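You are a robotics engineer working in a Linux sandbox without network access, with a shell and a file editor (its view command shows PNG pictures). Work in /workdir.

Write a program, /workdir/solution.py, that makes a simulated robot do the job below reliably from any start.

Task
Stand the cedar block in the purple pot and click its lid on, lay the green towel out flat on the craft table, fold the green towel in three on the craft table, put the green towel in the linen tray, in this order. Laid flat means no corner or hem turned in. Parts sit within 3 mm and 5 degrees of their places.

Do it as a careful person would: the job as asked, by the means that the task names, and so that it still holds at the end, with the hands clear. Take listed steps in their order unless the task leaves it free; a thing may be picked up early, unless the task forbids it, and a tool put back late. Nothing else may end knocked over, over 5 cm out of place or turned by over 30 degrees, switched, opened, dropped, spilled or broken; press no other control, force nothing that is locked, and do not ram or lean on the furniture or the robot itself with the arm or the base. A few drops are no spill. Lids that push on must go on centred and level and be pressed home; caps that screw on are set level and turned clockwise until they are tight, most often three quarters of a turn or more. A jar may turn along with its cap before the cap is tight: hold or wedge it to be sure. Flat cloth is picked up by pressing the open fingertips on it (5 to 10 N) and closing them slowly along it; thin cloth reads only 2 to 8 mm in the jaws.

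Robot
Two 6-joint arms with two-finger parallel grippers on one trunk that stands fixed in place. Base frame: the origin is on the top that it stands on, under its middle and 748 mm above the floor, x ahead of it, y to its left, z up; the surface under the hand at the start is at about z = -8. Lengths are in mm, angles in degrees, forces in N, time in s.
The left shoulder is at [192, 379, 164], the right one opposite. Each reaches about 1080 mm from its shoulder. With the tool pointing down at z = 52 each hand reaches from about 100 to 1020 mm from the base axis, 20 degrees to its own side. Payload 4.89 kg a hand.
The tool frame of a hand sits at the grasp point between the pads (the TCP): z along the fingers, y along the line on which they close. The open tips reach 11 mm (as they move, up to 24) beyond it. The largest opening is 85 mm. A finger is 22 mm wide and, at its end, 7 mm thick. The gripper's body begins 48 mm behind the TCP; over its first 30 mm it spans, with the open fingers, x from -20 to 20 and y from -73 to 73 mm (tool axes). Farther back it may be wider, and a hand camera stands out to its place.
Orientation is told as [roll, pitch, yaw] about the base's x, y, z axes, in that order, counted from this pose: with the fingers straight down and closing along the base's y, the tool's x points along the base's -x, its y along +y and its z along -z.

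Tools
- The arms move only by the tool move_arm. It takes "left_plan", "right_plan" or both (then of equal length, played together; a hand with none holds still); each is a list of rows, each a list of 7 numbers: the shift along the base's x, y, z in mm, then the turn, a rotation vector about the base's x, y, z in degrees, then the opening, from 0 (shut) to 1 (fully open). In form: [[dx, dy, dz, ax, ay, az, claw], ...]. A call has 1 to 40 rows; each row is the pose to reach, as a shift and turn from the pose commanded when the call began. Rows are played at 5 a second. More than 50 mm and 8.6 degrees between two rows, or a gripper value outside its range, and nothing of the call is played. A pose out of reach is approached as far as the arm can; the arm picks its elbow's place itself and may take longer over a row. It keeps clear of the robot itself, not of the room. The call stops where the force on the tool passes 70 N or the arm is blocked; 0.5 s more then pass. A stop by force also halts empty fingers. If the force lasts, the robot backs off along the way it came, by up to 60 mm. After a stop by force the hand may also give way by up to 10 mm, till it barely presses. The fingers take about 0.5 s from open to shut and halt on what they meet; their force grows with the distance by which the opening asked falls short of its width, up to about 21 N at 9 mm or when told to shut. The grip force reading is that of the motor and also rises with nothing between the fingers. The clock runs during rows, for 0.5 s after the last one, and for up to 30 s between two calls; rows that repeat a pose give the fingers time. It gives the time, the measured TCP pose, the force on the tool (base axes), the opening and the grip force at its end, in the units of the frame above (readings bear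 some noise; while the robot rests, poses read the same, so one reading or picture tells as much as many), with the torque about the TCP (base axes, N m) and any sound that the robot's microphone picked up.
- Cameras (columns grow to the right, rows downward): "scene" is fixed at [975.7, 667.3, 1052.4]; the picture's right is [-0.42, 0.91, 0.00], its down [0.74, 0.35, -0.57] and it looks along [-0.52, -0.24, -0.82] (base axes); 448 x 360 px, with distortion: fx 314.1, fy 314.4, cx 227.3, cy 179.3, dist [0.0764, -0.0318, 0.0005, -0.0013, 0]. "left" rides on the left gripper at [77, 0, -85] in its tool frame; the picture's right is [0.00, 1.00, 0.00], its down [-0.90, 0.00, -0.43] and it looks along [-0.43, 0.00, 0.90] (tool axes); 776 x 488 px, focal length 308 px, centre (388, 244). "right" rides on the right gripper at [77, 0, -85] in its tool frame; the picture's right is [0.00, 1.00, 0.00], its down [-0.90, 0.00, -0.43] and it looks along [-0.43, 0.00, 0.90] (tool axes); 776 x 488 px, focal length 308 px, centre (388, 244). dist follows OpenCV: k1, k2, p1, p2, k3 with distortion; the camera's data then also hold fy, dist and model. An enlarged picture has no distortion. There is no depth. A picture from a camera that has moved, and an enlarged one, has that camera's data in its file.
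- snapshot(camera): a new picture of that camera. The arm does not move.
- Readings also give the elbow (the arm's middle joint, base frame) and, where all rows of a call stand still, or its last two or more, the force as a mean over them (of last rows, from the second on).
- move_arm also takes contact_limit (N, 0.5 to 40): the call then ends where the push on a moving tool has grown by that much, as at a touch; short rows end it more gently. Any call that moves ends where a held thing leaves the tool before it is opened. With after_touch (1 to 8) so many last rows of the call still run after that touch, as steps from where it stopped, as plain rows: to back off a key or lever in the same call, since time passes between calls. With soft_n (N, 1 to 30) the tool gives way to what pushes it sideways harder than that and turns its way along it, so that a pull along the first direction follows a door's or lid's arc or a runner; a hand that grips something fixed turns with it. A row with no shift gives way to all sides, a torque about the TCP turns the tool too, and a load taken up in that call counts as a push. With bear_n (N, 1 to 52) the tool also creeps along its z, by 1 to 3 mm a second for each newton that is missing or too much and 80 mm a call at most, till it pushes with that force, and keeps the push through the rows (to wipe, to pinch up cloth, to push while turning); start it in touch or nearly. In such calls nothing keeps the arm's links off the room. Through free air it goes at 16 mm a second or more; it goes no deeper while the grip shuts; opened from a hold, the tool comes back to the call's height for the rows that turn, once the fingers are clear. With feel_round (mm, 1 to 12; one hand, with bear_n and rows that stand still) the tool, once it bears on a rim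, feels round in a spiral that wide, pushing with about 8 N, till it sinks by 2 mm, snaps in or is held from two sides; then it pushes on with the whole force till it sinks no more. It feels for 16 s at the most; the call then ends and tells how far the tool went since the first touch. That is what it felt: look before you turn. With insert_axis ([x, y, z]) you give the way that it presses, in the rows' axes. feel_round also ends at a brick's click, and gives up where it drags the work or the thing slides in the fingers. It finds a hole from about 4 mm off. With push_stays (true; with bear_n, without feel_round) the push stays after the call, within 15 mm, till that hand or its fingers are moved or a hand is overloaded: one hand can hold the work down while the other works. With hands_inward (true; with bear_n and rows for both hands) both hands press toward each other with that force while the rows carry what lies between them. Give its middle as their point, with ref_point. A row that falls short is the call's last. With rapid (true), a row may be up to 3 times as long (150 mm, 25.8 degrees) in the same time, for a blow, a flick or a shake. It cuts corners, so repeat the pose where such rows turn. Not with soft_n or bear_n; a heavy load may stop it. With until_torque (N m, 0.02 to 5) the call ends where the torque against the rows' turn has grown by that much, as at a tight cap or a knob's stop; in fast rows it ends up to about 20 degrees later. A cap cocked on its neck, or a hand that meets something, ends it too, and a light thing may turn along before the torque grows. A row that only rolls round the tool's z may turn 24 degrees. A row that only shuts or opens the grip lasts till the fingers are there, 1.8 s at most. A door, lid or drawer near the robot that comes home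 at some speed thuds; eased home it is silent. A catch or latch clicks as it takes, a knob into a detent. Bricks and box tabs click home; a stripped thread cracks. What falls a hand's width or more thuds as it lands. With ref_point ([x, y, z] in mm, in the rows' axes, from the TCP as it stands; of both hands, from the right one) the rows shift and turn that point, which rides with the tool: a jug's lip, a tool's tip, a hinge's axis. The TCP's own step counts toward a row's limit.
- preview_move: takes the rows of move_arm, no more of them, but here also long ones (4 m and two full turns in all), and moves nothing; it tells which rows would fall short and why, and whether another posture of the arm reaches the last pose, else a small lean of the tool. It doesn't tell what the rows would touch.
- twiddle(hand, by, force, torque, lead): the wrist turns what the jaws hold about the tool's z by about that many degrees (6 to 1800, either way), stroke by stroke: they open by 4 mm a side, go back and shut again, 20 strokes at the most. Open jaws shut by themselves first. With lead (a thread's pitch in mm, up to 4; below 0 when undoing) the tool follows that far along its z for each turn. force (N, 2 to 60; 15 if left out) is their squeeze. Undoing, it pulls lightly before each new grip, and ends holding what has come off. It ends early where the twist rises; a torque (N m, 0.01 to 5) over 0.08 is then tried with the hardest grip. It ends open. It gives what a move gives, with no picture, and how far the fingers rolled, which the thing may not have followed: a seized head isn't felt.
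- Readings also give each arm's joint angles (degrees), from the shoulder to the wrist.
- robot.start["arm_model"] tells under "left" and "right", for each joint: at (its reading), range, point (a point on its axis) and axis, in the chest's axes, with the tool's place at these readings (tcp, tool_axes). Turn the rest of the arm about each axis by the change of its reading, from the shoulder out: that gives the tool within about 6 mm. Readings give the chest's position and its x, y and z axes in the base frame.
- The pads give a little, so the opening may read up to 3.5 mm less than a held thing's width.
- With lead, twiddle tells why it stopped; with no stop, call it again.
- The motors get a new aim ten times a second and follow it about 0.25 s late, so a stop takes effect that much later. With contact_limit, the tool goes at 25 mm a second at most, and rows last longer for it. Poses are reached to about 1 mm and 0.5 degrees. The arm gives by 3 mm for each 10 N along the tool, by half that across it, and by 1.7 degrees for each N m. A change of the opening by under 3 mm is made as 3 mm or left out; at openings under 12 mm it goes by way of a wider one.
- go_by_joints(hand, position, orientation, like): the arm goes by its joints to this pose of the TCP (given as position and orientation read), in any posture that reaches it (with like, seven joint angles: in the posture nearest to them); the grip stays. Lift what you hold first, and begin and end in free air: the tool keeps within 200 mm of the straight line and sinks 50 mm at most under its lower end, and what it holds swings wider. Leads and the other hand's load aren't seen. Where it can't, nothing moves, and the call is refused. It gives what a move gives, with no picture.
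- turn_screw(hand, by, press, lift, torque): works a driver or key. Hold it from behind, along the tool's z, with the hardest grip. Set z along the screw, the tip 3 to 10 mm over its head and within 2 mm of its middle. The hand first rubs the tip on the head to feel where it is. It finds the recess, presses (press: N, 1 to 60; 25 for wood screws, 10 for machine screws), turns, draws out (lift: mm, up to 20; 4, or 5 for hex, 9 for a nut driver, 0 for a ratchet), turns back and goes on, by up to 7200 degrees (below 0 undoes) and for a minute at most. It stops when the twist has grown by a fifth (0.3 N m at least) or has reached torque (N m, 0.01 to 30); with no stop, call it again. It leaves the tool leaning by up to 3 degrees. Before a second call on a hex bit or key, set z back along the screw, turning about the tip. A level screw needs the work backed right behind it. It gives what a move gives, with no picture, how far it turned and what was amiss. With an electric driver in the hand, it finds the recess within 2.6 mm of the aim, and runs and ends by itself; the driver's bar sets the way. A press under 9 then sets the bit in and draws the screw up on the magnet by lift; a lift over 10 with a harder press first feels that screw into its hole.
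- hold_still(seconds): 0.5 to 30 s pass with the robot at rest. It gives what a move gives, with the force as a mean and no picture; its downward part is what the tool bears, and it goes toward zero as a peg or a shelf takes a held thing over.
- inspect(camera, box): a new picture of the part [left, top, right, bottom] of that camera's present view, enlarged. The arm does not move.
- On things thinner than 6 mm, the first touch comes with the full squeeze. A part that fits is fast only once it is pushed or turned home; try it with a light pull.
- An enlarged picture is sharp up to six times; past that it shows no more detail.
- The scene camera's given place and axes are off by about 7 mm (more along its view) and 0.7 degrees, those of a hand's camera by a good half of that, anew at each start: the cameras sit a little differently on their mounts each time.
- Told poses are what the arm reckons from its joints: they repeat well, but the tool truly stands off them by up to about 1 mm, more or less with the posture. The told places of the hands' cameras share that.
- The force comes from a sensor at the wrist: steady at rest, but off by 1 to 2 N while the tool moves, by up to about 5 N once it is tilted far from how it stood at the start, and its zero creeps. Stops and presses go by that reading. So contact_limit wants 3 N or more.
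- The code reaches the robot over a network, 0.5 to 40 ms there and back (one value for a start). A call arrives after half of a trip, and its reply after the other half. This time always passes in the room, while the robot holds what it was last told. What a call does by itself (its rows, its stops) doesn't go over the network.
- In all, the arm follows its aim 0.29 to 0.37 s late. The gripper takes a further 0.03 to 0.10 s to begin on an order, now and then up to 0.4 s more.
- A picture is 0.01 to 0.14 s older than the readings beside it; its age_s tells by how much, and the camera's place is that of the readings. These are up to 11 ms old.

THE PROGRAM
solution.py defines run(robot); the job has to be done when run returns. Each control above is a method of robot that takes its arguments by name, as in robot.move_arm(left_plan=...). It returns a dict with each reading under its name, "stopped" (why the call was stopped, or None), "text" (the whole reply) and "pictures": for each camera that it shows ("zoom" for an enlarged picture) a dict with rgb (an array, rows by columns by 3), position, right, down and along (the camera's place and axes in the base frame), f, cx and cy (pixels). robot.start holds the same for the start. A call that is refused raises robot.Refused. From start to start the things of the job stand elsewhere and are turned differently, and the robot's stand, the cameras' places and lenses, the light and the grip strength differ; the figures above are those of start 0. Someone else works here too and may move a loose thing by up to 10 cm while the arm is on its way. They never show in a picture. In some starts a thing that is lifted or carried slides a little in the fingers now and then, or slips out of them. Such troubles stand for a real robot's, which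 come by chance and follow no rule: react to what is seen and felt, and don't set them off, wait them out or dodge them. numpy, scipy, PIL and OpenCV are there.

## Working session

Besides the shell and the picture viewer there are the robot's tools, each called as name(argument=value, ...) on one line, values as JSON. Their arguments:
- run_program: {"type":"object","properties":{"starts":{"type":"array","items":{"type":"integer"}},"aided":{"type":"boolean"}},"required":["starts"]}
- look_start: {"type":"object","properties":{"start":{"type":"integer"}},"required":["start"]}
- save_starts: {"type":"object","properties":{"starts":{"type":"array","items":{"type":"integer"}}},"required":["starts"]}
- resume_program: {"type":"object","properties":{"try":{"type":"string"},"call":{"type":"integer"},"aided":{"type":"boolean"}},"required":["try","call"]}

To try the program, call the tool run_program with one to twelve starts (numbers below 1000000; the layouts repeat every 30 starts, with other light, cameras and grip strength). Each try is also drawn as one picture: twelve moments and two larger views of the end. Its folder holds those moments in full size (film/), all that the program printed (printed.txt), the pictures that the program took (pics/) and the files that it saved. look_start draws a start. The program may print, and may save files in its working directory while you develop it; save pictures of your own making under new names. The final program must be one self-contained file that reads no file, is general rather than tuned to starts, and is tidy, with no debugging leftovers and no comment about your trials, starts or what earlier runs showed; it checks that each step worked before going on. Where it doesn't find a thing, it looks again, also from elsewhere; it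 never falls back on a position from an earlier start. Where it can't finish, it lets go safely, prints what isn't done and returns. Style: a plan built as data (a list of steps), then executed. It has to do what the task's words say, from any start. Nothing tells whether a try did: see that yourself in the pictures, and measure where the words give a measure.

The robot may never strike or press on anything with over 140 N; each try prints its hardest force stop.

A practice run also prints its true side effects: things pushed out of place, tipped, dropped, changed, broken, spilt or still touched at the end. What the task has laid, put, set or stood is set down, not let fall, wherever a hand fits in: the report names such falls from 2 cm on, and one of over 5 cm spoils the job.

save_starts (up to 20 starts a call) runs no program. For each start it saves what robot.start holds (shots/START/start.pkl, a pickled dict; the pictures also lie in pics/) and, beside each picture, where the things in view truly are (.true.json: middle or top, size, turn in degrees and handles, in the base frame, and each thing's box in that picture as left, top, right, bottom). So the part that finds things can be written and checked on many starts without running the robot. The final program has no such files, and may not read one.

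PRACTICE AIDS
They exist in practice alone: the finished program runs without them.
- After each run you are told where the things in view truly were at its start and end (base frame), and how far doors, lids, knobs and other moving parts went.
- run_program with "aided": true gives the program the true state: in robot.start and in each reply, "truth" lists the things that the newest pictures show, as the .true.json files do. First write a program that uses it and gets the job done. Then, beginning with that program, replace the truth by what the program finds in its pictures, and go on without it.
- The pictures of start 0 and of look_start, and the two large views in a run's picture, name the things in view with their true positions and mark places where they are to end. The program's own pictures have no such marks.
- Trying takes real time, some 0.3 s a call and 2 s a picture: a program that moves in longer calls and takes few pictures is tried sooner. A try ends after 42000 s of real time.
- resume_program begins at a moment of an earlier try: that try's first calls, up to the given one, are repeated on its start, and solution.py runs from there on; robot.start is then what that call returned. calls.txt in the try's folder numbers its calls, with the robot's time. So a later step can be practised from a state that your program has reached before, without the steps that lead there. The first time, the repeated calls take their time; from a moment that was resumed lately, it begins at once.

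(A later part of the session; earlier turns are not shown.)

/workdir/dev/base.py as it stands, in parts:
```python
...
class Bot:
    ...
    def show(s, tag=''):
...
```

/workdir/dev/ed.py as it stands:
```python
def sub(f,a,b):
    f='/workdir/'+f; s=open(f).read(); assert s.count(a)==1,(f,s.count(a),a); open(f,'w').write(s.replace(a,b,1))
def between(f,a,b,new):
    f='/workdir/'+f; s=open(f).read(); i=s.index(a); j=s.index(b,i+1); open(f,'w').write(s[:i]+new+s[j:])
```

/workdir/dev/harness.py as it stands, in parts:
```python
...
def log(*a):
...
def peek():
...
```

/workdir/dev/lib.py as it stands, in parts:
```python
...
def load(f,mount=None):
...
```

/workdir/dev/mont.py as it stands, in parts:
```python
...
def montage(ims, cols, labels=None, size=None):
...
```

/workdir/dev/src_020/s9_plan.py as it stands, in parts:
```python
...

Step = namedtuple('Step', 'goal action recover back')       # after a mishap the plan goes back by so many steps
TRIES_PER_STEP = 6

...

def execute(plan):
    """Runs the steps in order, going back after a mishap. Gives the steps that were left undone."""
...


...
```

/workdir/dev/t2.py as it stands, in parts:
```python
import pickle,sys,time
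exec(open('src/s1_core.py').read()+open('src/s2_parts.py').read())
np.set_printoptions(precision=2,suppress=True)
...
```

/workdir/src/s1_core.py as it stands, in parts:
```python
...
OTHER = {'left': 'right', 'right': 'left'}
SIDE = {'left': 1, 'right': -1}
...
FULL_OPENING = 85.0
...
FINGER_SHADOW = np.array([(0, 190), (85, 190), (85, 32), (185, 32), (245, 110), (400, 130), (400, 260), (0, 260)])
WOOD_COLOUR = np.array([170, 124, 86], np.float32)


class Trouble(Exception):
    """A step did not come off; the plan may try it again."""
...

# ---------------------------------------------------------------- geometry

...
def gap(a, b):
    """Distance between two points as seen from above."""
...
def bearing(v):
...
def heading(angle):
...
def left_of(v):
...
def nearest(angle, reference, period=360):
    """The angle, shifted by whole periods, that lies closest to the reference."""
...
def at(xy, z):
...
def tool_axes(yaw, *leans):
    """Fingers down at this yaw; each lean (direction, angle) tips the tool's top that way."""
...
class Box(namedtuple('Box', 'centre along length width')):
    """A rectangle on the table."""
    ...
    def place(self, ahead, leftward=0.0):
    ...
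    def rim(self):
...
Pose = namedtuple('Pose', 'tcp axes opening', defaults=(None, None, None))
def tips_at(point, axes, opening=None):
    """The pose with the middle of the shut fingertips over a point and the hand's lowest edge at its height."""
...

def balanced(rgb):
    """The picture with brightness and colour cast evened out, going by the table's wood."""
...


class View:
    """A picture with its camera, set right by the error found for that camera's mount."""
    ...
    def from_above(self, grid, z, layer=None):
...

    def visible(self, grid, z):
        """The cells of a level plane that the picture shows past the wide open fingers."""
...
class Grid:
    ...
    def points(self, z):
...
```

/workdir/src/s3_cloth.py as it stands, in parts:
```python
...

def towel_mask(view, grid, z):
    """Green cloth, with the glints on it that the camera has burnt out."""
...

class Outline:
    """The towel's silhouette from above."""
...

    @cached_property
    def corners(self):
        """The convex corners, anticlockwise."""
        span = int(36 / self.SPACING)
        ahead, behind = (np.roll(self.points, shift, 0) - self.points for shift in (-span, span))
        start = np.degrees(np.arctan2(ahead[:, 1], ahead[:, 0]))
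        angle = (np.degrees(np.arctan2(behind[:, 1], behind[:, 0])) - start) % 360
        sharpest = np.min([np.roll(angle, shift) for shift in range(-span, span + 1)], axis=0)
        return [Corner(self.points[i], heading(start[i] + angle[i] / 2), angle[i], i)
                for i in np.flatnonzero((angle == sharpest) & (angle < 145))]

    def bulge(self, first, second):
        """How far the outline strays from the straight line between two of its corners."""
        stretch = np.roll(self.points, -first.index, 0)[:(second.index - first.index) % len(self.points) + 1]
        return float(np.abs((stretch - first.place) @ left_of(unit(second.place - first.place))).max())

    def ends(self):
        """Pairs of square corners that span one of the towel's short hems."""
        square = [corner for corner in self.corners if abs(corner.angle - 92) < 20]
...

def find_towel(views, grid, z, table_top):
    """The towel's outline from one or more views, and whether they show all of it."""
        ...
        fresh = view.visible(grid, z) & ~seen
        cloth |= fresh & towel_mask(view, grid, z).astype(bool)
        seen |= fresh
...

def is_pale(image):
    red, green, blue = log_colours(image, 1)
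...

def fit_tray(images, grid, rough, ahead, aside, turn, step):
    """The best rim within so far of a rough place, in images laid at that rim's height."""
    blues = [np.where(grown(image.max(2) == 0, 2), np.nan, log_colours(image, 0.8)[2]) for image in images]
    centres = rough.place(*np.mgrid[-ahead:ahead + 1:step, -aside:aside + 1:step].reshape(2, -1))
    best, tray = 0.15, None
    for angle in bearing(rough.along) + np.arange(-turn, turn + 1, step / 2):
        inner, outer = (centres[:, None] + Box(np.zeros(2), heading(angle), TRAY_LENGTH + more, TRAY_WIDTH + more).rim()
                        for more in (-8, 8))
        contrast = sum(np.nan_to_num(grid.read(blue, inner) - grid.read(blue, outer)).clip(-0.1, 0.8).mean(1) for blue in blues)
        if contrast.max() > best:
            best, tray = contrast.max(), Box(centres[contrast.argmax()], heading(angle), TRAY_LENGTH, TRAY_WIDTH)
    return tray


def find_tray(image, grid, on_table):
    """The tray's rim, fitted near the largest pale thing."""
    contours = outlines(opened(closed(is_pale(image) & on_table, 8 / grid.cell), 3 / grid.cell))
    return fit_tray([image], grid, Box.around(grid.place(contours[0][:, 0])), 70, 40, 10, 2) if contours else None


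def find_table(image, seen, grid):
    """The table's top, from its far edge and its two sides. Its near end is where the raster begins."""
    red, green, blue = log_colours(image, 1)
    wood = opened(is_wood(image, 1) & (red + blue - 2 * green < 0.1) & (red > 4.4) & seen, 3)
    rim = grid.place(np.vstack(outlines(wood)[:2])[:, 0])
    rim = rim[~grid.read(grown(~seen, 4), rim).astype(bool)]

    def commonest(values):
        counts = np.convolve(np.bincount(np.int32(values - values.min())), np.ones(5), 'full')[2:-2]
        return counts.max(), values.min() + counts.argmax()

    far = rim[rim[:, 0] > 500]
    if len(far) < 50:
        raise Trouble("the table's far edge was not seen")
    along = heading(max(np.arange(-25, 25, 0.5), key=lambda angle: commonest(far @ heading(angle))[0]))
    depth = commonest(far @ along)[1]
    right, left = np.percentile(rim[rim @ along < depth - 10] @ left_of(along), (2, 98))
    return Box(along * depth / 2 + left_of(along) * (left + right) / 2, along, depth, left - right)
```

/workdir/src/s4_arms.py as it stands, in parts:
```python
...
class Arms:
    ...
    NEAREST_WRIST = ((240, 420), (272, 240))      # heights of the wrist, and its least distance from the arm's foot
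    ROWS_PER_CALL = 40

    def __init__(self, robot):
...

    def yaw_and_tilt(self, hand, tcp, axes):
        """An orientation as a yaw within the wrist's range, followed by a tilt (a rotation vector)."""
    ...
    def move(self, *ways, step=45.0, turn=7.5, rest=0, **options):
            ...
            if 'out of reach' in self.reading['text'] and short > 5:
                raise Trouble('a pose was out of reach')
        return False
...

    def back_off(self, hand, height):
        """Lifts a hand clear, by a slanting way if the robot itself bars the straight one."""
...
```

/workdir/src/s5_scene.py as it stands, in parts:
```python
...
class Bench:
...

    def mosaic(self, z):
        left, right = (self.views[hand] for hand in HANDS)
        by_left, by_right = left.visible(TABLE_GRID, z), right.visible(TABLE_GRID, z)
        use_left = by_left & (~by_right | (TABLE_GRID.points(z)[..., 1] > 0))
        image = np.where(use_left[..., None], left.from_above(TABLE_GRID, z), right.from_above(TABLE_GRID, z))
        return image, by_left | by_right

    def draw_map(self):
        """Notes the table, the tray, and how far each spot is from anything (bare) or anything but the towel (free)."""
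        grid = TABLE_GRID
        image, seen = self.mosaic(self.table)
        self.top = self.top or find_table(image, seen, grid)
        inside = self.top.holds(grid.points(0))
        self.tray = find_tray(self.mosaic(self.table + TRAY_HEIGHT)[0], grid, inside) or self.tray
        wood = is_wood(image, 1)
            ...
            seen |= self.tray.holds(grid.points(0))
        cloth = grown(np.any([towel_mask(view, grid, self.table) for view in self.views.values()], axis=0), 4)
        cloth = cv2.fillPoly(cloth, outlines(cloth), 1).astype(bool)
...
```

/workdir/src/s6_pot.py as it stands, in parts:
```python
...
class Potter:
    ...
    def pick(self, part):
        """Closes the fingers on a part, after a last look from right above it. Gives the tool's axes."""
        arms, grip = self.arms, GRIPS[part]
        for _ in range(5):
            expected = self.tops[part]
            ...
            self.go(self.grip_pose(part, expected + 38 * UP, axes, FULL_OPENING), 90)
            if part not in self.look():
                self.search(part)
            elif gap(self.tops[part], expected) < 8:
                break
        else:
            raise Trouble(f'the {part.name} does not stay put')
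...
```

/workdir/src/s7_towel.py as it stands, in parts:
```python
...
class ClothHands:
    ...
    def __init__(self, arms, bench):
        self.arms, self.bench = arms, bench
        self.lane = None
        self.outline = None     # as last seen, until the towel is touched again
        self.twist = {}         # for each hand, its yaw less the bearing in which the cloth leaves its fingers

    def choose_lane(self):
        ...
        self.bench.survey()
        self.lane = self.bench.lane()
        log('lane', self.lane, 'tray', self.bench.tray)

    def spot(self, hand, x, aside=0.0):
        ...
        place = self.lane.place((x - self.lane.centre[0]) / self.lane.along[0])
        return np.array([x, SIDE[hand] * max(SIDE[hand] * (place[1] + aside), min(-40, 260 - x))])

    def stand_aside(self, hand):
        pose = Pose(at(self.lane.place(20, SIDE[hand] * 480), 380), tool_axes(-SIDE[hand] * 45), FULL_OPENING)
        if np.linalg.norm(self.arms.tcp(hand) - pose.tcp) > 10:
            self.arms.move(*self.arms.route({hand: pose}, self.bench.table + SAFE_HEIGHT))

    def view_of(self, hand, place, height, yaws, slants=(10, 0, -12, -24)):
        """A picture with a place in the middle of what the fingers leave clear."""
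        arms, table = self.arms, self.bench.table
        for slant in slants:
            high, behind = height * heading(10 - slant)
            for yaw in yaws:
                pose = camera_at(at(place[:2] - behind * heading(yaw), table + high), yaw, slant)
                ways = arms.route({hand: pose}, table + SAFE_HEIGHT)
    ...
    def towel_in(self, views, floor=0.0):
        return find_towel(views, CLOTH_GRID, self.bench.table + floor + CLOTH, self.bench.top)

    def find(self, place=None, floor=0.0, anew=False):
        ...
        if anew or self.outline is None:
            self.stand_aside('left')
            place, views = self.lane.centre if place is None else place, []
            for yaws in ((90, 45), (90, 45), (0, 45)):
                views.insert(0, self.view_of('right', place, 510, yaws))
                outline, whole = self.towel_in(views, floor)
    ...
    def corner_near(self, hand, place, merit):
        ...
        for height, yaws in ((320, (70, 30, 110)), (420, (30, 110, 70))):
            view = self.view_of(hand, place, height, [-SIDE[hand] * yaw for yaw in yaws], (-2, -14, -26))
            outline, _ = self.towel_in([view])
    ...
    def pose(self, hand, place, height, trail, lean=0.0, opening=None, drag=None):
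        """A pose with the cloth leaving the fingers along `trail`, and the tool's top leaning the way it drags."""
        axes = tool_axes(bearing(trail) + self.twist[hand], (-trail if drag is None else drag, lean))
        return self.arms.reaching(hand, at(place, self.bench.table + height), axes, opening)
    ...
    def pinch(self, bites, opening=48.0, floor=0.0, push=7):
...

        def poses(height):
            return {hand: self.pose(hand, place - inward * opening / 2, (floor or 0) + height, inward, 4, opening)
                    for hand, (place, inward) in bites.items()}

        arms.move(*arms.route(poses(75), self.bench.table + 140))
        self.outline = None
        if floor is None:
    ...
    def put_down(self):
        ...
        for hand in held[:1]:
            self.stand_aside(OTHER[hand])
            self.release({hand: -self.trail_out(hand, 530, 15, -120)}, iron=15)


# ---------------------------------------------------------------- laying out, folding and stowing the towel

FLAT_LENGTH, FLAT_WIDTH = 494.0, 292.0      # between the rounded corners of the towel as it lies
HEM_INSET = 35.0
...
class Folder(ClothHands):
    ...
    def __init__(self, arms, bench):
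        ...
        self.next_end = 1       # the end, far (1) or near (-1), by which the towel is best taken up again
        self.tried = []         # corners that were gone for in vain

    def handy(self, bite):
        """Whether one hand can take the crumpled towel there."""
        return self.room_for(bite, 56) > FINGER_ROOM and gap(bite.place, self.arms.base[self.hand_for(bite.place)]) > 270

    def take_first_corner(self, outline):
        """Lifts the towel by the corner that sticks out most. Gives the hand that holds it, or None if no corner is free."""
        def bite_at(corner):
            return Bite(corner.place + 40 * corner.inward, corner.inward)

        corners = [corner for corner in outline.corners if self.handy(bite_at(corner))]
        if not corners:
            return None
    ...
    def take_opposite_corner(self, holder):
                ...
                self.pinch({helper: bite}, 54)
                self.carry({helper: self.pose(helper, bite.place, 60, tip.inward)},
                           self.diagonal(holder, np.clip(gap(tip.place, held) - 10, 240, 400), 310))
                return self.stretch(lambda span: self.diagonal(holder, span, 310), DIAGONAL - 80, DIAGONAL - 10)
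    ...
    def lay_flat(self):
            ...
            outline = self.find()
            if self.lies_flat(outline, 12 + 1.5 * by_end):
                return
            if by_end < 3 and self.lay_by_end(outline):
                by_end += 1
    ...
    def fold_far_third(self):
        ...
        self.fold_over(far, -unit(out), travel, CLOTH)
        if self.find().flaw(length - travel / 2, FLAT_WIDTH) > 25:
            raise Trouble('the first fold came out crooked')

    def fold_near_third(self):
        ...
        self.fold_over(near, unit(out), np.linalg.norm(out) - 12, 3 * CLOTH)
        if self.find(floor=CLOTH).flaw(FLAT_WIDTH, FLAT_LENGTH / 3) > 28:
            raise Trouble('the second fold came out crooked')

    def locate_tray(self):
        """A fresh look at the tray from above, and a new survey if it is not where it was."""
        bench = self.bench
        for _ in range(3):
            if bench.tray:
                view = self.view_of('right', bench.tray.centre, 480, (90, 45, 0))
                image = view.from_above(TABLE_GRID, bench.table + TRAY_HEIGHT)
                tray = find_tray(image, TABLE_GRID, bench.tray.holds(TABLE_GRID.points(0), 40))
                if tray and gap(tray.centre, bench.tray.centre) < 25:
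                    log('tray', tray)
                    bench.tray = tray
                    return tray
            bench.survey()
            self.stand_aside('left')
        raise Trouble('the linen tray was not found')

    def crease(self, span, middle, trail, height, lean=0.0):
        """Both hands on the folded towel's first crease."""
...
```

```bash
cd /workdir && cp -r src dev/src_038 && cat > /tmp/e.py <<'EOF'
exec(open('dev/ed.py').read())
f='src/s1_core.py'
between(f,"def balanced(rgb):","class View:",'''def wood_in(rgb):
    """The colour of the table's wood in a picture, with its red made up where the camera has clipped it."""
    sample = np.float32(rgb[:int(0.6 * len(rgb)):4, ::4].reshape(-1, 3))
    red, green, blue = sample.T
    wood = sample[(red > 1.1 * np.minimum(green, 225)) & (green > 1.12 * blue) & (green < 2.2 * blue) & (red > 70)
                  & (blue < 190)]
    if len(wood) < 0.05 * len(sample):
        return WOOD_COLOUR
    colour, whole = np.median(wood, 0), wood[wood[:, 0] < CLIPPED]
    if colour[0] >= CLIPPED:
        colour[0] = colour[1] * (np.median(whole[:, 0] / whole[:, 1]) if len(whole) > 50 else WOOD_COLOUR[0] / WOOD_COLOUR[1])
    return colour


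''')
sub(f,"WOOD_COLOUR = np.array([170, 124, 86], np.float32)\n","WOOD_COLOUR = np.array([170, 124, 86], np.float32)\nCLIPPED = 248\n")
sub(f,'''    @cached_property
    def rgb(self):
        return balanced(self.picture['rgb'])
''','''    @cached_property
    def exposure(self):
        """For each colour, how many times brighter than usual the picture is."""
        return wood_in(self.picture['rgb']) / WOOD_COLOUR

    @property
    def glaring(self):
        return self.exposure.mean() > 1.3

    @cached_property
    def rgb(self):
        """The picture with brightness and colour cast evened out."""
        rgb = np.float32(self.picture['rgb']) / self.exposure
        red, green, blue = np.moveaxis(rgb, -1, 0)
        wood = (self.picture['rgb'][..., 0] >= CLIPPED) & (green > 1.15 * blue)
        red[wood] = np.maximum(red, green * (green / (blue + 1)) ** 0.86)[wood]
        return rgb
''')
f='src/s3_cloth.py'
between(f,"def towel_mask","class Outline",'''def towel_mask(view, grid, z, tray):
    """Green cloth, with the parts of it that the camera has burnt out: glints, or nearly all in a glaring picture."""
    red, green, blue = log_colours(view.from_above(grid, z), 1.2 / grid.cell)
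    cloth = opened((green - red > -0.04) & (2 * green - red - blue > 0.19) & (green > blue), 2 / grid.cell)
    burnt = (view.from_above(grid, z, view.picture['rgb'][..., 1]) > 215) & (green - red > -0.13) & (red - blue < 0.3)
    largest, border = 5000, 0.3
    if view.glaring and tray:
        largest, border = TOWEL_LENGTH * TOWEL_WIDTH, 0.05
        burnt &= ~tray.holds(grid.points(z), 15)
    for patch in outlines(burnt & ~cloth.astype(bool)):
        if cv2.contourArea(patch) * grid.cell ** 2 < largest:
            glint = filled(patch, grid.shape)
            if cloth[(grown(glint, 3) > glint)].mean() > border:
                cloth |= glint
    return cloth


''')
sub(f,"def find_towel(views, grid, z, table_top):","def find_towel(views, grid, z, table_top, tray):")
sub(f,"towel_mask(view, grid, z).astype(bool)","towel_mask(view, grid, z, tray).astype(bool)")
between(f,"def is_pale","def find_table",'''def fit_tray(images, grid, rough, ahead, aside, turn, step):
    """The palest rim within so far of a rough place, in images laid at that rim's height."""
    blues = [np.where(grown(image.max(2) == 0, 2), np.nan,
                      log_colours(np.maximum(image, WOOD_COLOUR), max(0.8, step / 5))[2]) for image in images]
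    centres = rough.place(*np.mgrid[-ahead:ahead + 1:step, -aside:aside + 1:step].reshape(2, -1))
    best, tray = 0.15, None
    for angle in bearing(rough.along) + np.arange(-turn, turn + 1, step / 2):
        inner, outer = (centres[:, None] + Box(np.zeros(2), heading(angle), TRAY_LENGTH + more, TRAY_WIDTH + more).rim()
                        for more in np.array([-1, 1]) * max(8, 2.5 * step))
        contrast = sum(np.nan_to_num(grid.read(blue, inner) - grid.read(blue, outer)).clip(-0.1, 0.8).mean(1) for blue in blues)
        if contrast.max() > best:
            best, tray = contrast.max(), Box(centres[contrast.argmax()], heading(angle), TRAY_LENGTH, TRAY_WIDTH)
    return tray


def find_tray(image, grid, area):
    """The tray's rim, anywhere in an area and turned any way."""
    rough = fit_tray([image], grid, area, (area.length - TRAY_WIDTH) / 2, (area.width - TRAY_WIDTH) / 2, 88, 16)
    return rough and fit_tray([image], grid, rough, 24, 24, 8, 2)


''')
f='src/s5_scene.py'
sub(f,"[0], grid, inside) or self.tray","[0], grid, self.top) or self.tray")
sub(f,"        cloth = grown(np.any([towel_mask(view, grid, self.table) for view in self.views.values()], axis=0), 4)","        cloth = grown(np.any([towel_mask(view, grid, self.table, self.tray) for view in self.views.values()], axis=0), 4)")
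f='src/s7_towel.py'
sub(f,"floor + CLOTH, self.bench.top)","floor + CLOTH, self.bench.top, self.bench.tray)")
EOF
python3 /tmp/e.py
cat > dev/q5.py <<'EOF'
exec(open('dev/lib.py').read())
import pickle,time
from multiprocessing import Pool
class A: base={'left':np.array([60.,420]),'right':np.array([60.,-420])}
S=pickle.load(open('dev/surveys.pkl','rb'))
def gain(v,e):
    p=dict(v.picture); p['rgb']=np.uint8(np.clip(p['rgb']*(e/v.exposure[1]),0,255)); return View(p,np.zeros(6))
def one(n):
    d,top,tray,lane=S[n]; top,tray,lane=Box(*top),Box(*tray),Box(*lane); out=[]
    if n==209: tray=Box(np.array([412,-317.]),heading(-2),366,236)
    for hand,e in ((None,0),('right',1.45),('right',1.75),('left',1.7),('right',0.55)):
        v={'left':load(d+'/pics/002_left.png',np.zeros(6)),'right':load(d+'/pics/003_right.png',np.zeros(6))}
        if hand:
            if n==209: continue
            v[hand]=gain(v[hand],e)
        b=Bench(A); b.table=-5; b.views=v
        try: b.draw_map()
        except Trouble as t: out.append(f'{hand}{e}:T'); continue
        l=b.lane(); s=''
        if not b.tray or gap(b.tray.centre,tray.centre)>8 or abs(b.tray.along@tray.across)>0.05: s+=f' tray{b.tray and b.tray.centre-tray.centre}'
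        if abs(b.top.length-top.length)>10 or abs(b.top.width-top.width)>60 or abs(b.top.along@top.across)>0.03: s+=f' top{b.top.length-top.length:.0f}/{b.top.width-top.width:.0f}'
        if gap(l.centre,lane.centre)>23: s+=f' lane{l.centre-lane.centre}'
        if TABLE_GRID.read(b.free,lane.rim()).min()<20: s+=' free%.0f'%TABLE_GRID.read(b.free,lane.rim()).min()
        if s: out.append(f'{hand}{e}:{s}')
    return n,out
for n,o in Pool(2).map(one,sorted(S)):
    if o: print(n,*o)
EOF
time python3 dev/q5.py
```

```text
31 right1.75: top-11/10 lane[ -8. 170.] free0
32 right1.45: top-1/148 right1.75: top0/150
36 left1.7: top-0/113
40 left1.7: lane[  0. -50.] free10
43 right1.75: tray[100.   18.5] left1.7: top-12/-4 lane[  0. -30.] free0
53 right1.75: free6 left1.7: top-3/-83 free18
58 right1.75: top5/9 left1.7: top-1/-187 right0.55: top-3/-188
85 left1.7: top1/127
130 left1.7: top-193/66 lane[-64.   0.]
137 left1.7: lane[ -8. -90.] free2
145 left1.7: top-2/125
153 right1.75: lane[ 0. 30.] free0 left1.7: lane[  0. -30.] free0
154 right1.45: top-305/49 lane[-56. -10.] right1.75: lane[ 0. 30.] free2 left1.7: top-305/49 lane[-56. -10.]
155 left1.7: top-2/132
156 left1.7: top-1/-64
157 right1.45: lane[-16.  20.] right1.75: top-11/-1 lane[-16.  30.] free6 left1.7: top6/119
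158 right1.45: top-11/10 right1.75: top-116/43 lane[-48.  50.] free7 left1.7: top0/74 lane[  8. -30.] free0
162 right1.75: top-145/53 lane[-56. 120.] free10
163 left1.7: top0/66
164 left1.7: top-1/88
165 right1.45: top-10/21
166 left1.7: top0/112
167 right1.45: top1/278
168 right1.75: lane[ 0. 50.] free0 left1.7: lane[  0. -30.] free0
169 right1.75: top-11/18
170 right1.45: top-11/8 right1.75: top-12/5 right0.55: top-10/8
171 right1.45: lane[-8. 30.] free16 right1.75: top-152/0 lane[-48. 120.] free16
172 None0: tray[ 9.7 -1.4] right1.45: tray[ 9.7 -1.4] right1.75: tray[ 9.7 -1.4]
174 left1.7: top0/181
177 right1.75: top-9/4 lane[ -8. 100.] free0
208 right1.75: top-11/-1
210 None0: tray[ 3.9 11.2] left1.7: top7/109 free2 right0.55: tray[ 3.9 11.6]
211 right1.75: top14/3
213 right1.75: free0 left1.7: top-73/-5 lane[-40. -20.] free6
214 left1.7: top-0/117
216 left1.7: free10
real	3m11.447s
user	5m22.182s
sys	0m11.102s
```

```bash
cd /workdir && cat > dev/q6.py <<'EOF'
src=open('dev/q5.py').read().split('def one')[0]; exec(src)
ims=[];L=[]
for n,hand,e in eval(sys.argv[1]):
    d=S[n][0]
    v={'left':load(d+'/pics/002_left.png',np.zeros(6)),'right':load(d+'/pics/003_right.png',np.zeros(6))}
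    v[hand]=gain(v[hand],e)
    b=Bench(A); b.table=-5; b.views=v; b.draw_map()
    im,seen=b.mosaic(-5); w=is_wood(im,1); im=u8(im)
    cv2.drawContours(im,cv2.findContours(np.uint8(b.free==0),cv2.RETR_LIST,1)[0],-1,(255,0,0),2)
    for box,c in ((b.top,(0,0,255)),(b.lane(),(0,255,255))): cv2.polylines(im,[TABLE_GRID.cell_of(box.corners())],True,c,2)
    ims.append(im);L.append(f'{n} {hand} {v[hand].exposure.round(2)}')
cv2.imwrite('view/a.png',montage(ims,3,L,(500,250)))
EOF
python3 dev/q6.py "((154,'right',1.45),(162,'right',1.75),(31,'right',1.75),(153,'left',1.7),(171,'right',1.45),(130,'left',1.7))"
```

```text
(no output)
```

View /workdir/view/a.png

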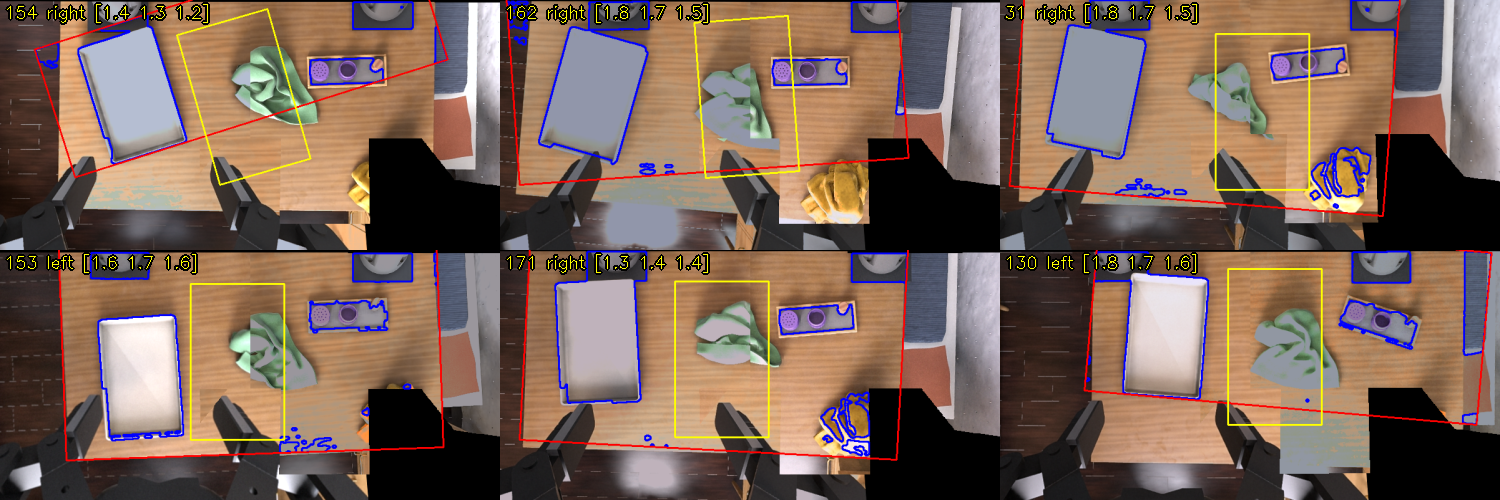

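```bash
cd /workdir && cat > /tmp/e.py <<'EOF'
exec(open('dev/ed.py').read())
f='src/s3_cloth.py'
sub(f,'''    wood = opened(is_wood(image, 1) & (red + blue - 2 * green < 0.1) & (red > 4.4) & seen, 3)
    rim = grid.place(np.vstack(outlines(wood)[:2])[:, 0])
    rim = rim[~grid.read(grown(~seen, 4), rim).astype(bool)]

''','''    wood = is_wood(image, 1) & (red + blue - 2 * green < 0.1) & (red > 4.4)
    pale = np.minimum(red, blue) > 4.7

    def rim_of(mask):
        rim = grid.place(np.vstack([np.zeros((0, 1, 2)), *outlines(opened(mask & seen, 3))[:2]])[:, 0])
        return rim[~grid.read(grown(~seen, 4), rim).astype(bool)]

''')
sub(f,'''    far = rim[rim[:, 0] > 500]
''','''    rim, far = rim_of(wood), rim_of(wood | pale)
    far = far[far[:, 0] > 500]
''')
sub(f,"if len(far) < 50:","if min(len(rim), len(far)) < 50:")
f='src/s5_scene.py'
sub(f,'''    def mosaic(self, z):
''','''    def mosaic(self, z):
        """Both survey pictures as one, each showing its own side unless it glares, and the cells that they show."""
''')
sub(f,'''        use_left = by_left & (~by_right | (TABLE_GRID.points(z)[..., 1] > 0))
''','''        prefer_left = TABLE_GRID.points(z)[..., 1] > 0 if left.glaring == right.glaring else right.glaring
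        use_left = by_left & (~by_right | prefer_left)
''')
sub(f,'''        cloth = grown(np.any([towel_mask(view, grid, self.table, self.tray) for view in self.views.values()], axis=0), 4)
''','''        views = [view for view in self.views.values() if not view.glaring] or self.views.values()
        cloth = grown(np.any([towel_mask(view, grid, self.table, self.tray) for view in views], axis=0), 4)
''')
EOF
python3 /tmp/e.py; sed -i 's/abs(b.top.width-top.width)>60/b.top.width-top.width<-60/; s/top.length)>10/top.length)>14/; s/tray.centre)>8/tray.centre)>13/' dev/q5.py; time python3 dev/q5.py
```

```text
31 right1.75: lane[  0. 170.] free0
40 left1.7: lane[  0. -50.] free10
43 None0: tray[-28.8   1.5] top-154/7 lane[-40.  10.] right1.45: tray[-28.8   3.2] top-154/7 lane[-40.  10.] right1.75: tray[-63.7 -43.9] top-154/7 lane[-40.  10.] left1.7: tray[-55.2   3.6] top-160/11 lane[-40.  20.] right0.55: tray[-28.8   1.6] top-154/7 lane[-40.  10.]
53 right1.45: tray[-75.9  -0.8] top-188/-180 lane[-32.   0.] right1.75: tray[-83.   -0.5] top-188/-179 lane[-32.   0.] left1.7: top3/-81 free18
58 None0: top4/8 right1.75: top4/7 left1.7: top4/-185 right0.55: top-7/-182
85 left1.7: lane[ 16. -40.] free0
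109 None0: top-10/21 right1.45: top-8/20 free16 right1.75: top-7/23 free16 right0.55: top-8/21
130 right1.75: lane[  0. -30.] left1.7: lane[  0. -80.] free0
137 left1.7: lane[  0. -40.] free2
145 right1.45: lane[  0. -40.] right1.75: lane[  0. -40.]
153 right1.75: free0 left1.7: free0
154 right1.45: tray[-4.4 19.6] right1.75: tray[-3.8 19.4] lane[ 0. 30.] free2 left1.7: free0
156 left1.7: top-1/-64
157 None0: top-4/18 right1.45: top-3/17 right1.75: top-4/16 lane[-8. 30.] free6 left1.7: top-4/118 right0.55: top-3/18
158 right1.75: lane[ 0. 50.] free0 left1.7: lane[  8. -30.] free0
161 None0: top-9/8 right1.45: top-9/8 right1.75: top-9/8 left1.7: top-17/20 right0.55: top-9/8
162 None0: top-12/31 right1.45: top-14/31 right1.75: top-14/31 lane[  0. 130.] free0 left1.7: top-14/34 right0.55: top-12/31
168 right1.75: lane[ 0. 50.] free0 left1.7: lane[  0. -30.] free0
169 right1.45: lane[  8. -30.] free16 right1.75: lane[  8. -30.] free16
170 None0: top-6/8 right1.45: top-6/8 right1.75: top-6/8 left1.7: top-6/8
171 None0: top-154/-2 lane[-48.   0.] right1.45: top-23/32 lane[-16.  30.] free16 right1.75: top-23/34 lane[-16.  90.] free0 left1.7: top-183/16 lane[-48. 100.] right0.55: top-154/-2 lane[-48.   0.]
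177 None0: top-21/26 right1.75: top-19/26 lane[-16.  30.] free0 right0.55: top-21/27
210 right1.45: tray[14. -0.] right1.75: tray[15. -2.] left1.7: free2
213 right1.75: free0 left1.7: lane[  0. -30.] free2
216 left1.7: free10
real	3m3.648s
user	5m14.783s
sys	0m9.780s
```

```bash
cd /workdir && cat > /tmp/e.py <<'EOF'
exec(open('dev/ed.py').read())
f='src/s3_cloth.py'
s=open(f).read(); s=s[:s.index('def find_table')]+'''def find_table(image, seen, grid):
    """The table's top: its far edge against the dark floor, and the sides of its wood. It begins at the robot."""
    red, green, blue = log_colours(image, 1)
    light = np.where(grown(~seen, 4), np.nan, np.minimum(red, 4.9) + np.clip(red - blue, 0, 0.4))
    depths, sideways = np.arange(500, 850, 2.0), np.arange(-700, 500, 10.0)

    def contrast(angle):
        lines = Box(np.zeros(2), heading(angle), 0, 0)
        inner, outer = (grid.read(light, lines.place(depths[:, None] + more, sideways)) for more in (-4, 4))
        return np.nan_to_num(inner - outer).clip(-0.6, 0.6).mean(1)

    angle = max(np.arange(-25, 25, 0.5), key=lambda angle: contrast(angle).max())
    along, depth = heading(angle), depths[contrast(angle).argmax()]
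    wood = is_wood(image, 1) & (red + blue - 2 * green < 0.1) & (red > 4.4) & seen
    patches = outlines(opened(wood & (grid.points(0)[..., :2] @ along < depth - 10), 3))
    if not patches or contrast(angle).max() < 0.05:
        raise Trouble("the table's far edge was not seen")
    right, left = np.percentile(grid.place(np.vstack(patches[:2])[:, 0]) @ left_of(along), (1, 99))
    return Box(along * depth / 2 + left_of(along) * (left + right) / 2, along, depth, left - right)


'''
open(f,'w').write(s)
f='src/s5_scene.py'
between(f,"    def mosaic","    def draw_map",'''    def mosaic(self, z):
        """Both survey pictures as one, each on its own side unless it glares; the cells shown, and those burnt out."""
        grid, (left, right) = TABLE_GRID, self.views.values()
        by_left, by_right = left.visible(grid, z), right.visible(grid, z)
        prefer_left = grid.points(z)[..., 1] > 0 if left.glaring == right.glaring else right.glaring
        use_left = by_left & (~by_right | prefer_left)
        image = np.where(use_left[..., None], left.from_above(grid, z), right.from_above(grid, z))
        burnt = np.where(use_left, *(view.glaring & view.burnt(grid, z) for view in (left, right)))
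        return image, by_left | by_right, burnt

''')
sub(f,"image, seen = self.mosaic","image, seen, burnt = self.mosaic")
sub(f,'''        wood = is_wood(image, 1)
''','''        wood, seen = is_wood(image, 1), seen & ~burnt
''')
sub('src/s3_cloth.py',"(view.from_above(grid, z, view.picture['rgb'][..., 1]) > 215)","view.burnt(grid, z)")
sub('src/s1_core.py','''    def visible(self''','''    def burnt(self, grid, z):
        return self.from_above(grid, z, self.picture['rgb'][..., 1]) > 215

    def visible(self''')
EOF
python3 /tmp/e.py; sed -i 's/im,seen=b/im,seen,_=b/' dev/q6.py;  time python3 dev/q5.py
```

```text
43 left1.7: top-14/0
53 left1.7: top-2/-76
58 right1.75: top6/-182 left1.7: top-6/-185 right0.55: top6/-184
130 left1.7: lane[  0. -80.] free18
154 right1.45: tray[-4.4 19.5] right1.75: tray[-3.8 19.2]
162 right1.75: top-138/78 lane[-56.   0.] left1.7: top-16/21
171 right1.75: top-98/49 lane[-48.  10.] left1.7: lane[  0. 160.]
210 right1.45: tray[15.4 -0.3] right1.75: tray[14.9  0.1]
211 None0: top18/1 right1.45: top16/1 right1.75: top16/1 left1.7: top18/2 right0.55: top18/1
real	3m10.706s
user	5m24.068s
sys	0m11.952s
```

```bash
cd /workdir && python3 dev/q6.py "((211,'right',1.0),(58,'right',0.55),(162,'right',1.75),(171,'left',1.7),(171,'right',1.75),(130,'left',1.7))"
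```

```text
(no output)
```

View /workdir/view/a.png

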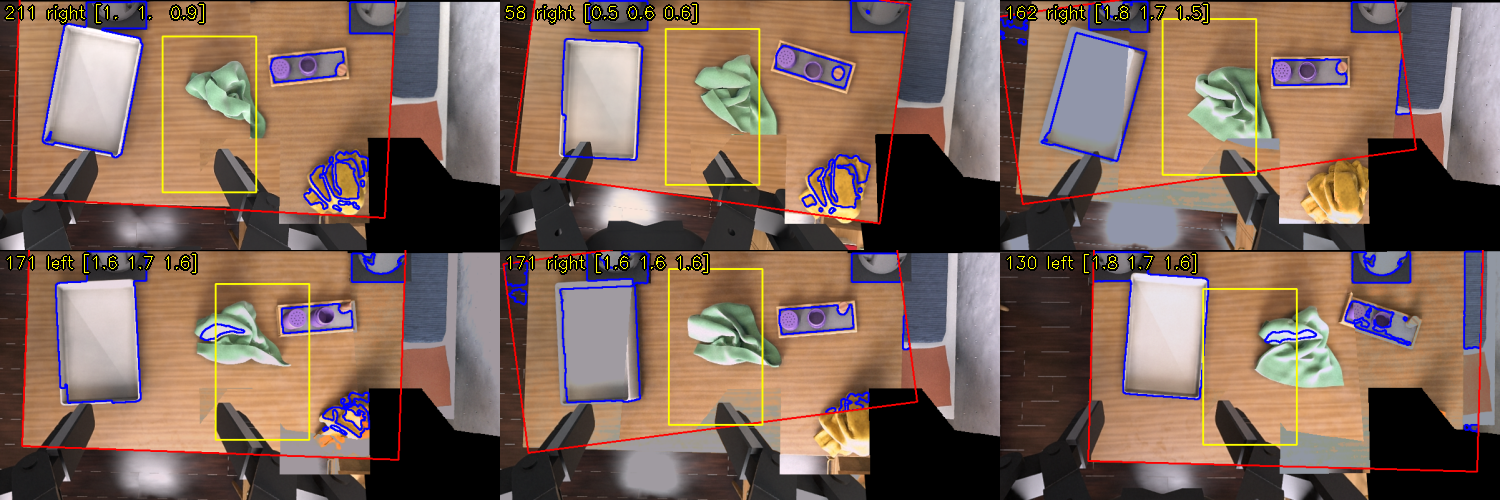

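```bash
cd /workdir && cat > /tmp/e.py <<'EOF'
exec(open('dev/ed.py').read())
f='src/s3_cloth.py'
between(f,"    largest, border = 5000","    return cloth",'''    if tray:
        burnt &= ~tray.holds(grid.points(z), 15)
    for patch in outlines(burnt & ~cloth.astype(bool)):
        glint = filled(patch, grid.shape)
        if cloth[grown(glint, 3) > glint].mean() > (0.05 if view.glaring else 0.3):
            cloth |= glint
''')
sub(f,"np.minimum(red, 4.9) + np.clip(red - blue, 0, 0.4))","np.minimum(red, 4.9))")
sub(f,"    light = np.where","    light = np.where")

f='src/s4_arms.py'
sub(f,'''    def back_off(self''','''    def travel(self, *routes, **options):
        """Takes the first of the routes that the arms can follow all the way."""
        for ways in routes:
            if self.can_reach(*ways):
                return self.move(*ways, **options)
            log('route barred')
        raise Trouble('the arms are in each other\\'s way or cannot reach')

    def back_off(self''')
sub(f,"raise Trouble('the arms are in each other\\'s way or cannot reach')","raise Barred('the way is barred or out of reach')")
sub(f,"    ROWS_PER_CALL = 40\n","    WRIST_SWING = 160.0\n    ROWS_PER_CALL = 40\n")
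sub(f,'''    def yaw_and_tilt(''','''    def possible_yaw(self, hand, point, yaw):
        easy = self.easy_yaw(hand, point)
        return np.clip(nearest(yaw, easy), easy - self.WRIST_SWING, easy + self.WRIST_SWING)

    def yaw_and_tilt(''')
sub(f,"raise Trouble('a pose was out of reach')","raise Barred('a pose was out of reach')")
sub('src/s1_core.py','''# ---------------------------------------------------------------- geometry''','''class Barred(Trouble):
    """An arm cannot go where it was to go."""


# ---------------------------------------------------------------- geometry''')

f='src/s6_pot.py'
sub(f,'''        arms, grip = self.arms, GRIPS[part]
        for _ in range(5):''','''        arms, grip, confirmed = self.arms, GRIPS[part], False
        for _ in range(5):''')
sub(f,'''            if part not in self.look():
                self.search(part)
            elif gap(self.tops[part], expected) < 8:
                break
''','''            if part not in self.look() and not confirmed:       # moved, or only hidden by the fingers' shadow
                confirmed = gap(self.search(part)[part], expected) < 3
            elif gap(self.tops[part], expected) < 8:
                break
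''')

f='src/s7_towel.py'
sub(f,"        self.lane = None\n","        self.lane = None\n        self.eye = 'right'      # the hand whose camera takes the pictures of the whole towel\n")
sub(f,"        self.lane = self.bench.lane()\n","        self.lane = self.bench.lane()\n        self.eye = 'left' if self.bench.views['right'].glaring > self.bench.views['left'].glaring else 'right'\n")
sub(f,"        return np.array([x, SIDE[hand] * max(SIDE[hand] * (place[1] + aside), min(-40, 260 - x))])",
"""        limit = min(-5, 260 - x) + 0.35 * min(0, SIDE[hand] * aside)
        return np.array([x, SIDE[hand] * max(SIDE[hand] * (place[1] + aside), limit)])""")
between(f,"    def stand_aside","    def view_of",'''    def stand_aside(self, hand):
        arms = self.arms
        pose = Pose(at(self.lane.place(20, SIDE[hand] * 480), 380), tool_axes(-SIDE[hand] * 45), FULL_OPENING)
        if np.linalg.norm(arms.tcp(hand) - pose.tcp) > 10:
            up, *across = arms.route({hand: pose}, self.bench.table + SAFE_HEIGHT)
            dodges = [{hand: Pose(arms.raised(hand, arms.tcp(hand), self.bench.table + 90) + (ahead, SIDE[hand] * 130, 0))}
                      for ahead in (0, 60, -60)]
            arms.travel(*((first, *across) for first in (up, *dodges)))

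''')
sub(f,'''        """A picture with a place in the middle of what the fingers leave clear."""''','''        """A picture with a place in the middle of what the fingers leave clear. Yaws count toward the other hand."""''')
sub(f,"            for yaw in yaws:\n","            for yaw in -SIDE[hand] * np.array(yaws):\n")
sub(f,"[-SIDE[hand] * yaw for yaw in yaws]","yaws")
sub(f,'''            self.stand_aside('left')
            place, views''','''            self.stand_aside(OTHER[self.eye])
            place, views''')
sub(f,"self.view_of('right', place, 510, yaws)","self.view_of(self.eye, place, 510, yaws)")
sub(f,'''                    self.stand_aside('left')
''','''                    self.stand_aside(OTHER[self.eye])
''')
sub(f,'''        axes = tool_axes(bearing(trail) + self.twist[hand], (-trail''','''        yaw = self.arms.possible_yaw(hand, place, bearing(trail) + self.twist[hand])
        axes = tool_axes(yaw, (-trail''')
sub(f,'''        def poses(height):
            return {hand: self.pose(hand, place - inward * opening / 2, (floor or 0) + height, inward, 4, opening)
                    for hand, (place, inward) in bites.items()}

        arms.move(*arms.route(poses(75), self.bench.table + 140))
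''','''        def poses(height, aside=0):
            return {hand: self.pose(hand, place - inward * opening / 2 + (0, SIDE[hand] * aside), (floor or 0) + height,
                                    inward, 4, opening) for hand, (place, inward) in bites.items()}

        under_other_arm = (*arms.route(poses(75, 150), self.bench.table + 140), poses(45, 70), poses(30))
        arms.travel(arms.route(poses(75), self.bench.table + 140), under_other_arm)
''')
sub(f,'''                self.carry({helper: self.pose(helper, bite.place, 60, tip.inward)},
''','''                own_side = np.array([bite.place[0], SIDE[helper] * max(SIDE[helper] * bite.place[1], -30)])
                self.carry({helper: self.pose(helper, own_side, 60, tip.inward)},
''')
sub(f,'''            self.stand_aside(OTHER[hand])
            self.release({hand: -self.trail_out(hand, 530, 15, -120)}, iron=15)
''','''            try:
                self.stand_aside(OTHER[hand])
                self.release({hand: -self.trail_out(hand, 530, 15, -120)}, iron=15)
            except Barred:
                arms.sink(hand, tips_at(at(arms.tips(hand), table + 25), arms.axes(hand)), 30, limit=10)
                self.release({hand: -self.lane.along})
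''')
sub(f,'''        self.tried = []         # corners that were gone for in vain
''','''        self.tried = []         # corners that were gone for in vain
        self.passed = None      # the outline that the last finished step left

    def regroup(self):
        """After a mishap: lets go, and tells whether the towel still lies as the last finished step left it."""
        self.put_down()
        return all(abs(self.passed.depth(point)) < 16 for point in self.find().points[::5])

    def accept(self, outline, length, width, leeway, complaint):
        if outline.flaw(length, width) > leeway:
            raise Trouble(complaint)
        self.passed = outline
''')
sub(f,'''            if self.lies_flat(outline, 12 + 1.5 * by_end):
''','''            if self.lies_flat(outline, 12 + 1.5 * by_end):
                self.passed = outline
''')
sub(f,'''        if self.find().flaw(length - travel / 2, FLAT_WIDTH) > 25:
            raise Trouble('the first fold came out crooked')
''','''        self.accept(self.find(), length - travel / 2, FLAT_WIDTH, 25, 'the first fold came out crooked')
''')
sub(f,'''        if self.find(floor=CLOTH).flaw(FLAT_WIDTH, FLAT_LENGTH / 3) > 28:
            raise Trouble('the second fold came out crooked')
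''','''        self.accept(self.find(floor=CLOTH), FLAT_WIDTH, FLAT_LENGTH / 3, 28, 'the second fold came out crooked')
''')
between(f,"    def locate_tray","    def crease",'''    def locate_tray(self):
        """A fresh look at the tray from above, and a new survey if it is not near where it was."""
        bench = self.bench
        for _ in range(4):
            self.stand_aside('left')
            expected = bench.tray
            if expected:
                view = self.view_of('right', expected.centre, 480, (90, 45, 0))
                image = view.from_above(TABLE_GRID, bench.table + TRAY_HEIGHT)
                bench.tray = find_tray(image, TABLE_GRID, expected._replace(length=500.0, width=500.0))
                if bench.tray and gap(bench.tray.centre, expected.centre) < 25:
                    log('tray', bench.tray)
                    return bench.tray
            bench.survey()
        raise Trouble('the linen tray was not found')

''')
f='src/s9_plan.py'
sub(f,"Step = namedtuple('Step', 'goal action recover back')       # after a mishap the plan goes back by so many steps","# After a mishap the plan goes back by so many steps, unless `recover` finds the earlier work unspoilt.\nStep = namedtuple('Step', 'goal action recover back')")
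for k in '123': sub(f,f"folder.put_down, {k})",f"folder.regroup, {k})")
between(f,"def execute","def run",'''def recover(step):
    for _ in range(3):
        try:
            return step.recover()
        except Trouble as trouble:
            print(f'while letting go: {trouble}')
            log('TROUBLE in recover', trouble)
    return False


def execute(plan):
    """Runs the steps in order, going back after a mishap. Gives the steps that were left undone."""
    index, mishaps = 0, [0] * len(plan)
    while index < len(plan) and max(mishaps) < TRIES_PER_STEP:
        step = plan[index]
        try:
            log('STEP', step.goal)
            step.action()
            index += 1
        except Trouble as trouble:
            print(f'{step.goal}: {trouble}')
            log('TROUBLE', step.goal, trouble); peek()
            mishaps[index] += 1
            if not recover(step):
                index -= step.back
    return plan[index:]


''')
sub(f,"TRIES_PER_STEP = 6","TRIES_PER_STEP = 8")
EOF
python3 /tmp/e.py; time python3 dev/q5.py
```

```text
40 right1.75:T
43 None0:T right1.45:T right1.75:T left1.7:T right0.55:T
53 None0:T right1.45:T right1.75:T left1.7:T right0.55:T
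58 None0:T right1.45:T right1.75:T left1.7:T right0.55:T
154 right1.45: tray[-4.4 19.5] right1.75: tray[-3.8 19.2]
157 None0:T right1.45:T right1.75:T left1.7:T right0.55:T
161 None0:T right1.45:T right1.75:T left1.7:T right0.55:T
162 None0:T right1.45:T right1.75:T left1.7:T right0.55:T
170 None0: top-6/9 right1.45: top-6/9 right1.75: top-6/9 left1.7: top-6/9 right0.55: top-6/9
171 None0:T right1.45:T right1.75:T
177 None0:T right1.45:T right1.75:T left1.7:T right0.55:T
210 None0:T right1.45:T right1.75:T left1.7:T right0.55:T
211 None0: top18/1 right1.45: top16/1 right1.75: top16/1 left1.7: top18/2 right0.55: top18/1
real	2m53.944s
user	4m46.564s
sys	0m11.824s
```

```bash
cd /workdir && cat > dev/q7.py <<'EOF'
src=open('dev/q5.py').read().split('def one')[0]; exec(src)
grid=TABLE_GRID
def fit(light,lo,off=4):
    depths, sideways = np.arange(500, 850, 2.0), np.arange(-700, 500, 10.0); A_=np.arange(-25,25,1.)
    C=[]
    for a in A_:
        lines = Box(np.zeros(2), heading(a), 0, 0)
        i,o=(grid.read(light, lines.place(depths[:, None] + m, sideways)) for m in (-off, off))
        C.append(np.nan_to_num(i-o).clip(lo,0.6).mean(1))
    C=np.array(C); k=np.unravel_index(C.argmax(),C.shape)
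    far=(np.abs(A_[:,None]-A_[k[0]])>6)|(np.abs(depths-depths[k[1]])>40)
    return A_[k[0]],depths[k[1]],C.max(),C[far].max()
def one(n):
    d,top,tray,lane=S[n]; top=Box(*top); out=[]
    for hand,e in ((None,0),('right',1.7)):
        v={'left':load(d+'/pics/002_left.png',np.zeros(6)),'right':load(d+'/pics/003_right.png',np.zeros(6))}
        if hand: v[hand]=gain(v[hand],e)
        b=Bench(A); b.table=-5; b.views=v; im,seen,burnt=b.mosaic(-5); r,g,bl=log_colours(im,1)
        L=np.minimum(r,4.9)+np.clip(r-bl,0,0.4); L2=np.minimum(r,4.9)+np.clip(r-bl,0,0.25)*2
        res=[fit(np.where(grown(~seen,4),np.nan,np.where(burnt,5.3,L)),-0.1),
             fit(np.where(grown(~seen,2),np.nan,np.where(burnt,5.4,L2)),-0.1,6),
             fit(np.where(grown(~seen,2),np.nan,np.minimum(r,5.3)),-0.1,6)]
        out.append([(abs(a-bearing(top.along))>3 or abs(dd-top.length)>22,c,c2) for a,dd,c,c2 in res])
    return out
R=np.array(Pool(2).map(one,sorted(S)),float); N=np.array(sorted(S))
for e in (0,1):
  for k in range(3): print(e,k,'bad',N[R[:,e,k,0]>0],'least',np.sort(R[:,e,k,1])[:3].round(2).tolist(),'ratio',np.sort(R[:,e,k,1]/R[:,e,k,2])[:4].round(2).tolist())
EOF
time python3 dev/q7.py
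```

```text
0 0 bad [] least [0.08, 0.09, 0.1] ratio [1.95, 1.97, 2.0, 2.28]
0 1 bad [] least [0.13, 0.13, 0.14] ratio [2.08, 2.2, 2.28, 2.28]
0 2 bad [ 43  58 157 162] least [0.04, 0.07, 0.09] ratio [1.12, 1.13, 1.23, 1.4]
1 0 bad [] least [0.05, 0.06, 0.07] ratio [1.21, 1.67, 1.76, 1.76]
1 1 bad [] least [0.07, 0.09, 0.09] ratio [1.12, 1.15, 1.37, 1.7]
1 2 bad [ 43  58 162] least [0.05, 0.07, 0.08] ratio [1.06, 1.11, 1.29, 1.3]
real	0m12.366s
user	0m20.123s
sys	0m1.691s
```

```bash
cd /workdir && cat > /tmp/e.py <<'EOF'
exec(open('dev/ed.py').read())
f='src/s3_cloth.py'
sub(f,"def find_table(image, seen, grid):","def find_table(image, seen, burnt, grid):")
sub(f,"    light = np.where(grown(~seen, 4), np.nan, np.minimum(red, 4.9))\n","    light = np.where(burnt, 5.3, np.minimum(red, 4.9) + np.clip(red - blue, 0, 0.4))\n    light[grown(~seen, 2) > 0] = np.nan\n")
sub(f,"for more in (-4, 4))","for more in (-5, 5))")
sub(f,"clip(-0.6, 0.6)","clip(-0.1, 0.6)")
sub(f,"max() < 0.05","max() < 0.03")
sub('src/s5_scene.py',"find_table(image, seen, grid)","find_table(image, seen, burnt, grid)")
EOF
python3 /tmp/e.py; python3 dev/q5.py
cat > dev/q8.py <<'EOF'
src=open('dev/q5.py').read().split('def one')[0]; exec(src)
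OLD={}
for f in sorted(glob.glob('dev/src_038/s[1-3]*.py')): exec(open(f).read(),OLD)
R=[r for r in pickle.load(open('dev/expo.pkl','rb')) if re.search('runs/0(28|37|38)',r[0]) and 'start209' not in r[0] and int(re.search(r'pics/(\d+)',r[0]).group(1))>100]
def one(r):
    f=r[0]; n=int(re.search(r'start(\d+)',f).group(1)); top,tray=Box(*S[n][1]),Box(*S[n][2]); v=load(f,np.zeros(6))
    o,_=OLD['find_towel']([OLD['View'](v.picture,np.zeros(6))],CLOTH_GRID,0,top)
    if o is None or not _: return f,None
    out=[]
    for e in (0,1.28,1.5,1.7,0.55):
        p,_=find_towel([gain(v,e) if e else v],CLOTH_GRID,0,top,tray)
        out.append(999 if p is None else max(max(abs(p.depth(q)) for q in o.points[::4]),max(abs(o.depth(q)) for q in p.points[::4])))
    return f,[tray.holds(o.centre)]+out
R=[r for r in Pool(2).map(one,R) if r[1]]; A_=np.array([r[1] for r in R]); pickle.dump(R,open('dev/q8.pkl','wb'))
for t in (0,1):
    B=A_[A_[:,0]==t,1:]; print('in tray' if t else 'table',len(B),(B>8).sum(0),(B>20).sum(0))
print([(f[5:8]+f[14:],round(o[1])) for f,o in R if o[1]>8])
EOF
time python3 dev/q8.py
```

```text
43 left1.7: top-14/0
53 left1.7: top2/-74
58 right1.45: top8/-181 right1.75: top6/-182 left1.7: top2/-187 right0.55: top8/-183
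154 right1.45: tray[-3.8 20.3] right1.75: tray[-4.6 19.9]
170 None0: top-8/9 right1.45: top-8/9 right1.75: top-8/9 right0.55: top-8/9
210 right1.45: tray[15.4 -0.3] right1.75: tray[15.4 -0.6]
211 None0: top18/1 right1.45: top18/1 right1.75: top16/1 left1.7: top18/2 right0.55: top18/1
table 198 [ 2 10 26 33 18] [ 2  5 13 20 11]
in tray 56 [ 1  8 41 56  2] [ 0  5 28 54  1]
[('028162/pics/283_right.png', 63), ('028162/pics/287_left.png', 66), ('028167/pics/216_left.png', 13)]
real	1m50.093s
user	3m2.651s
sys	0m26.152s
```

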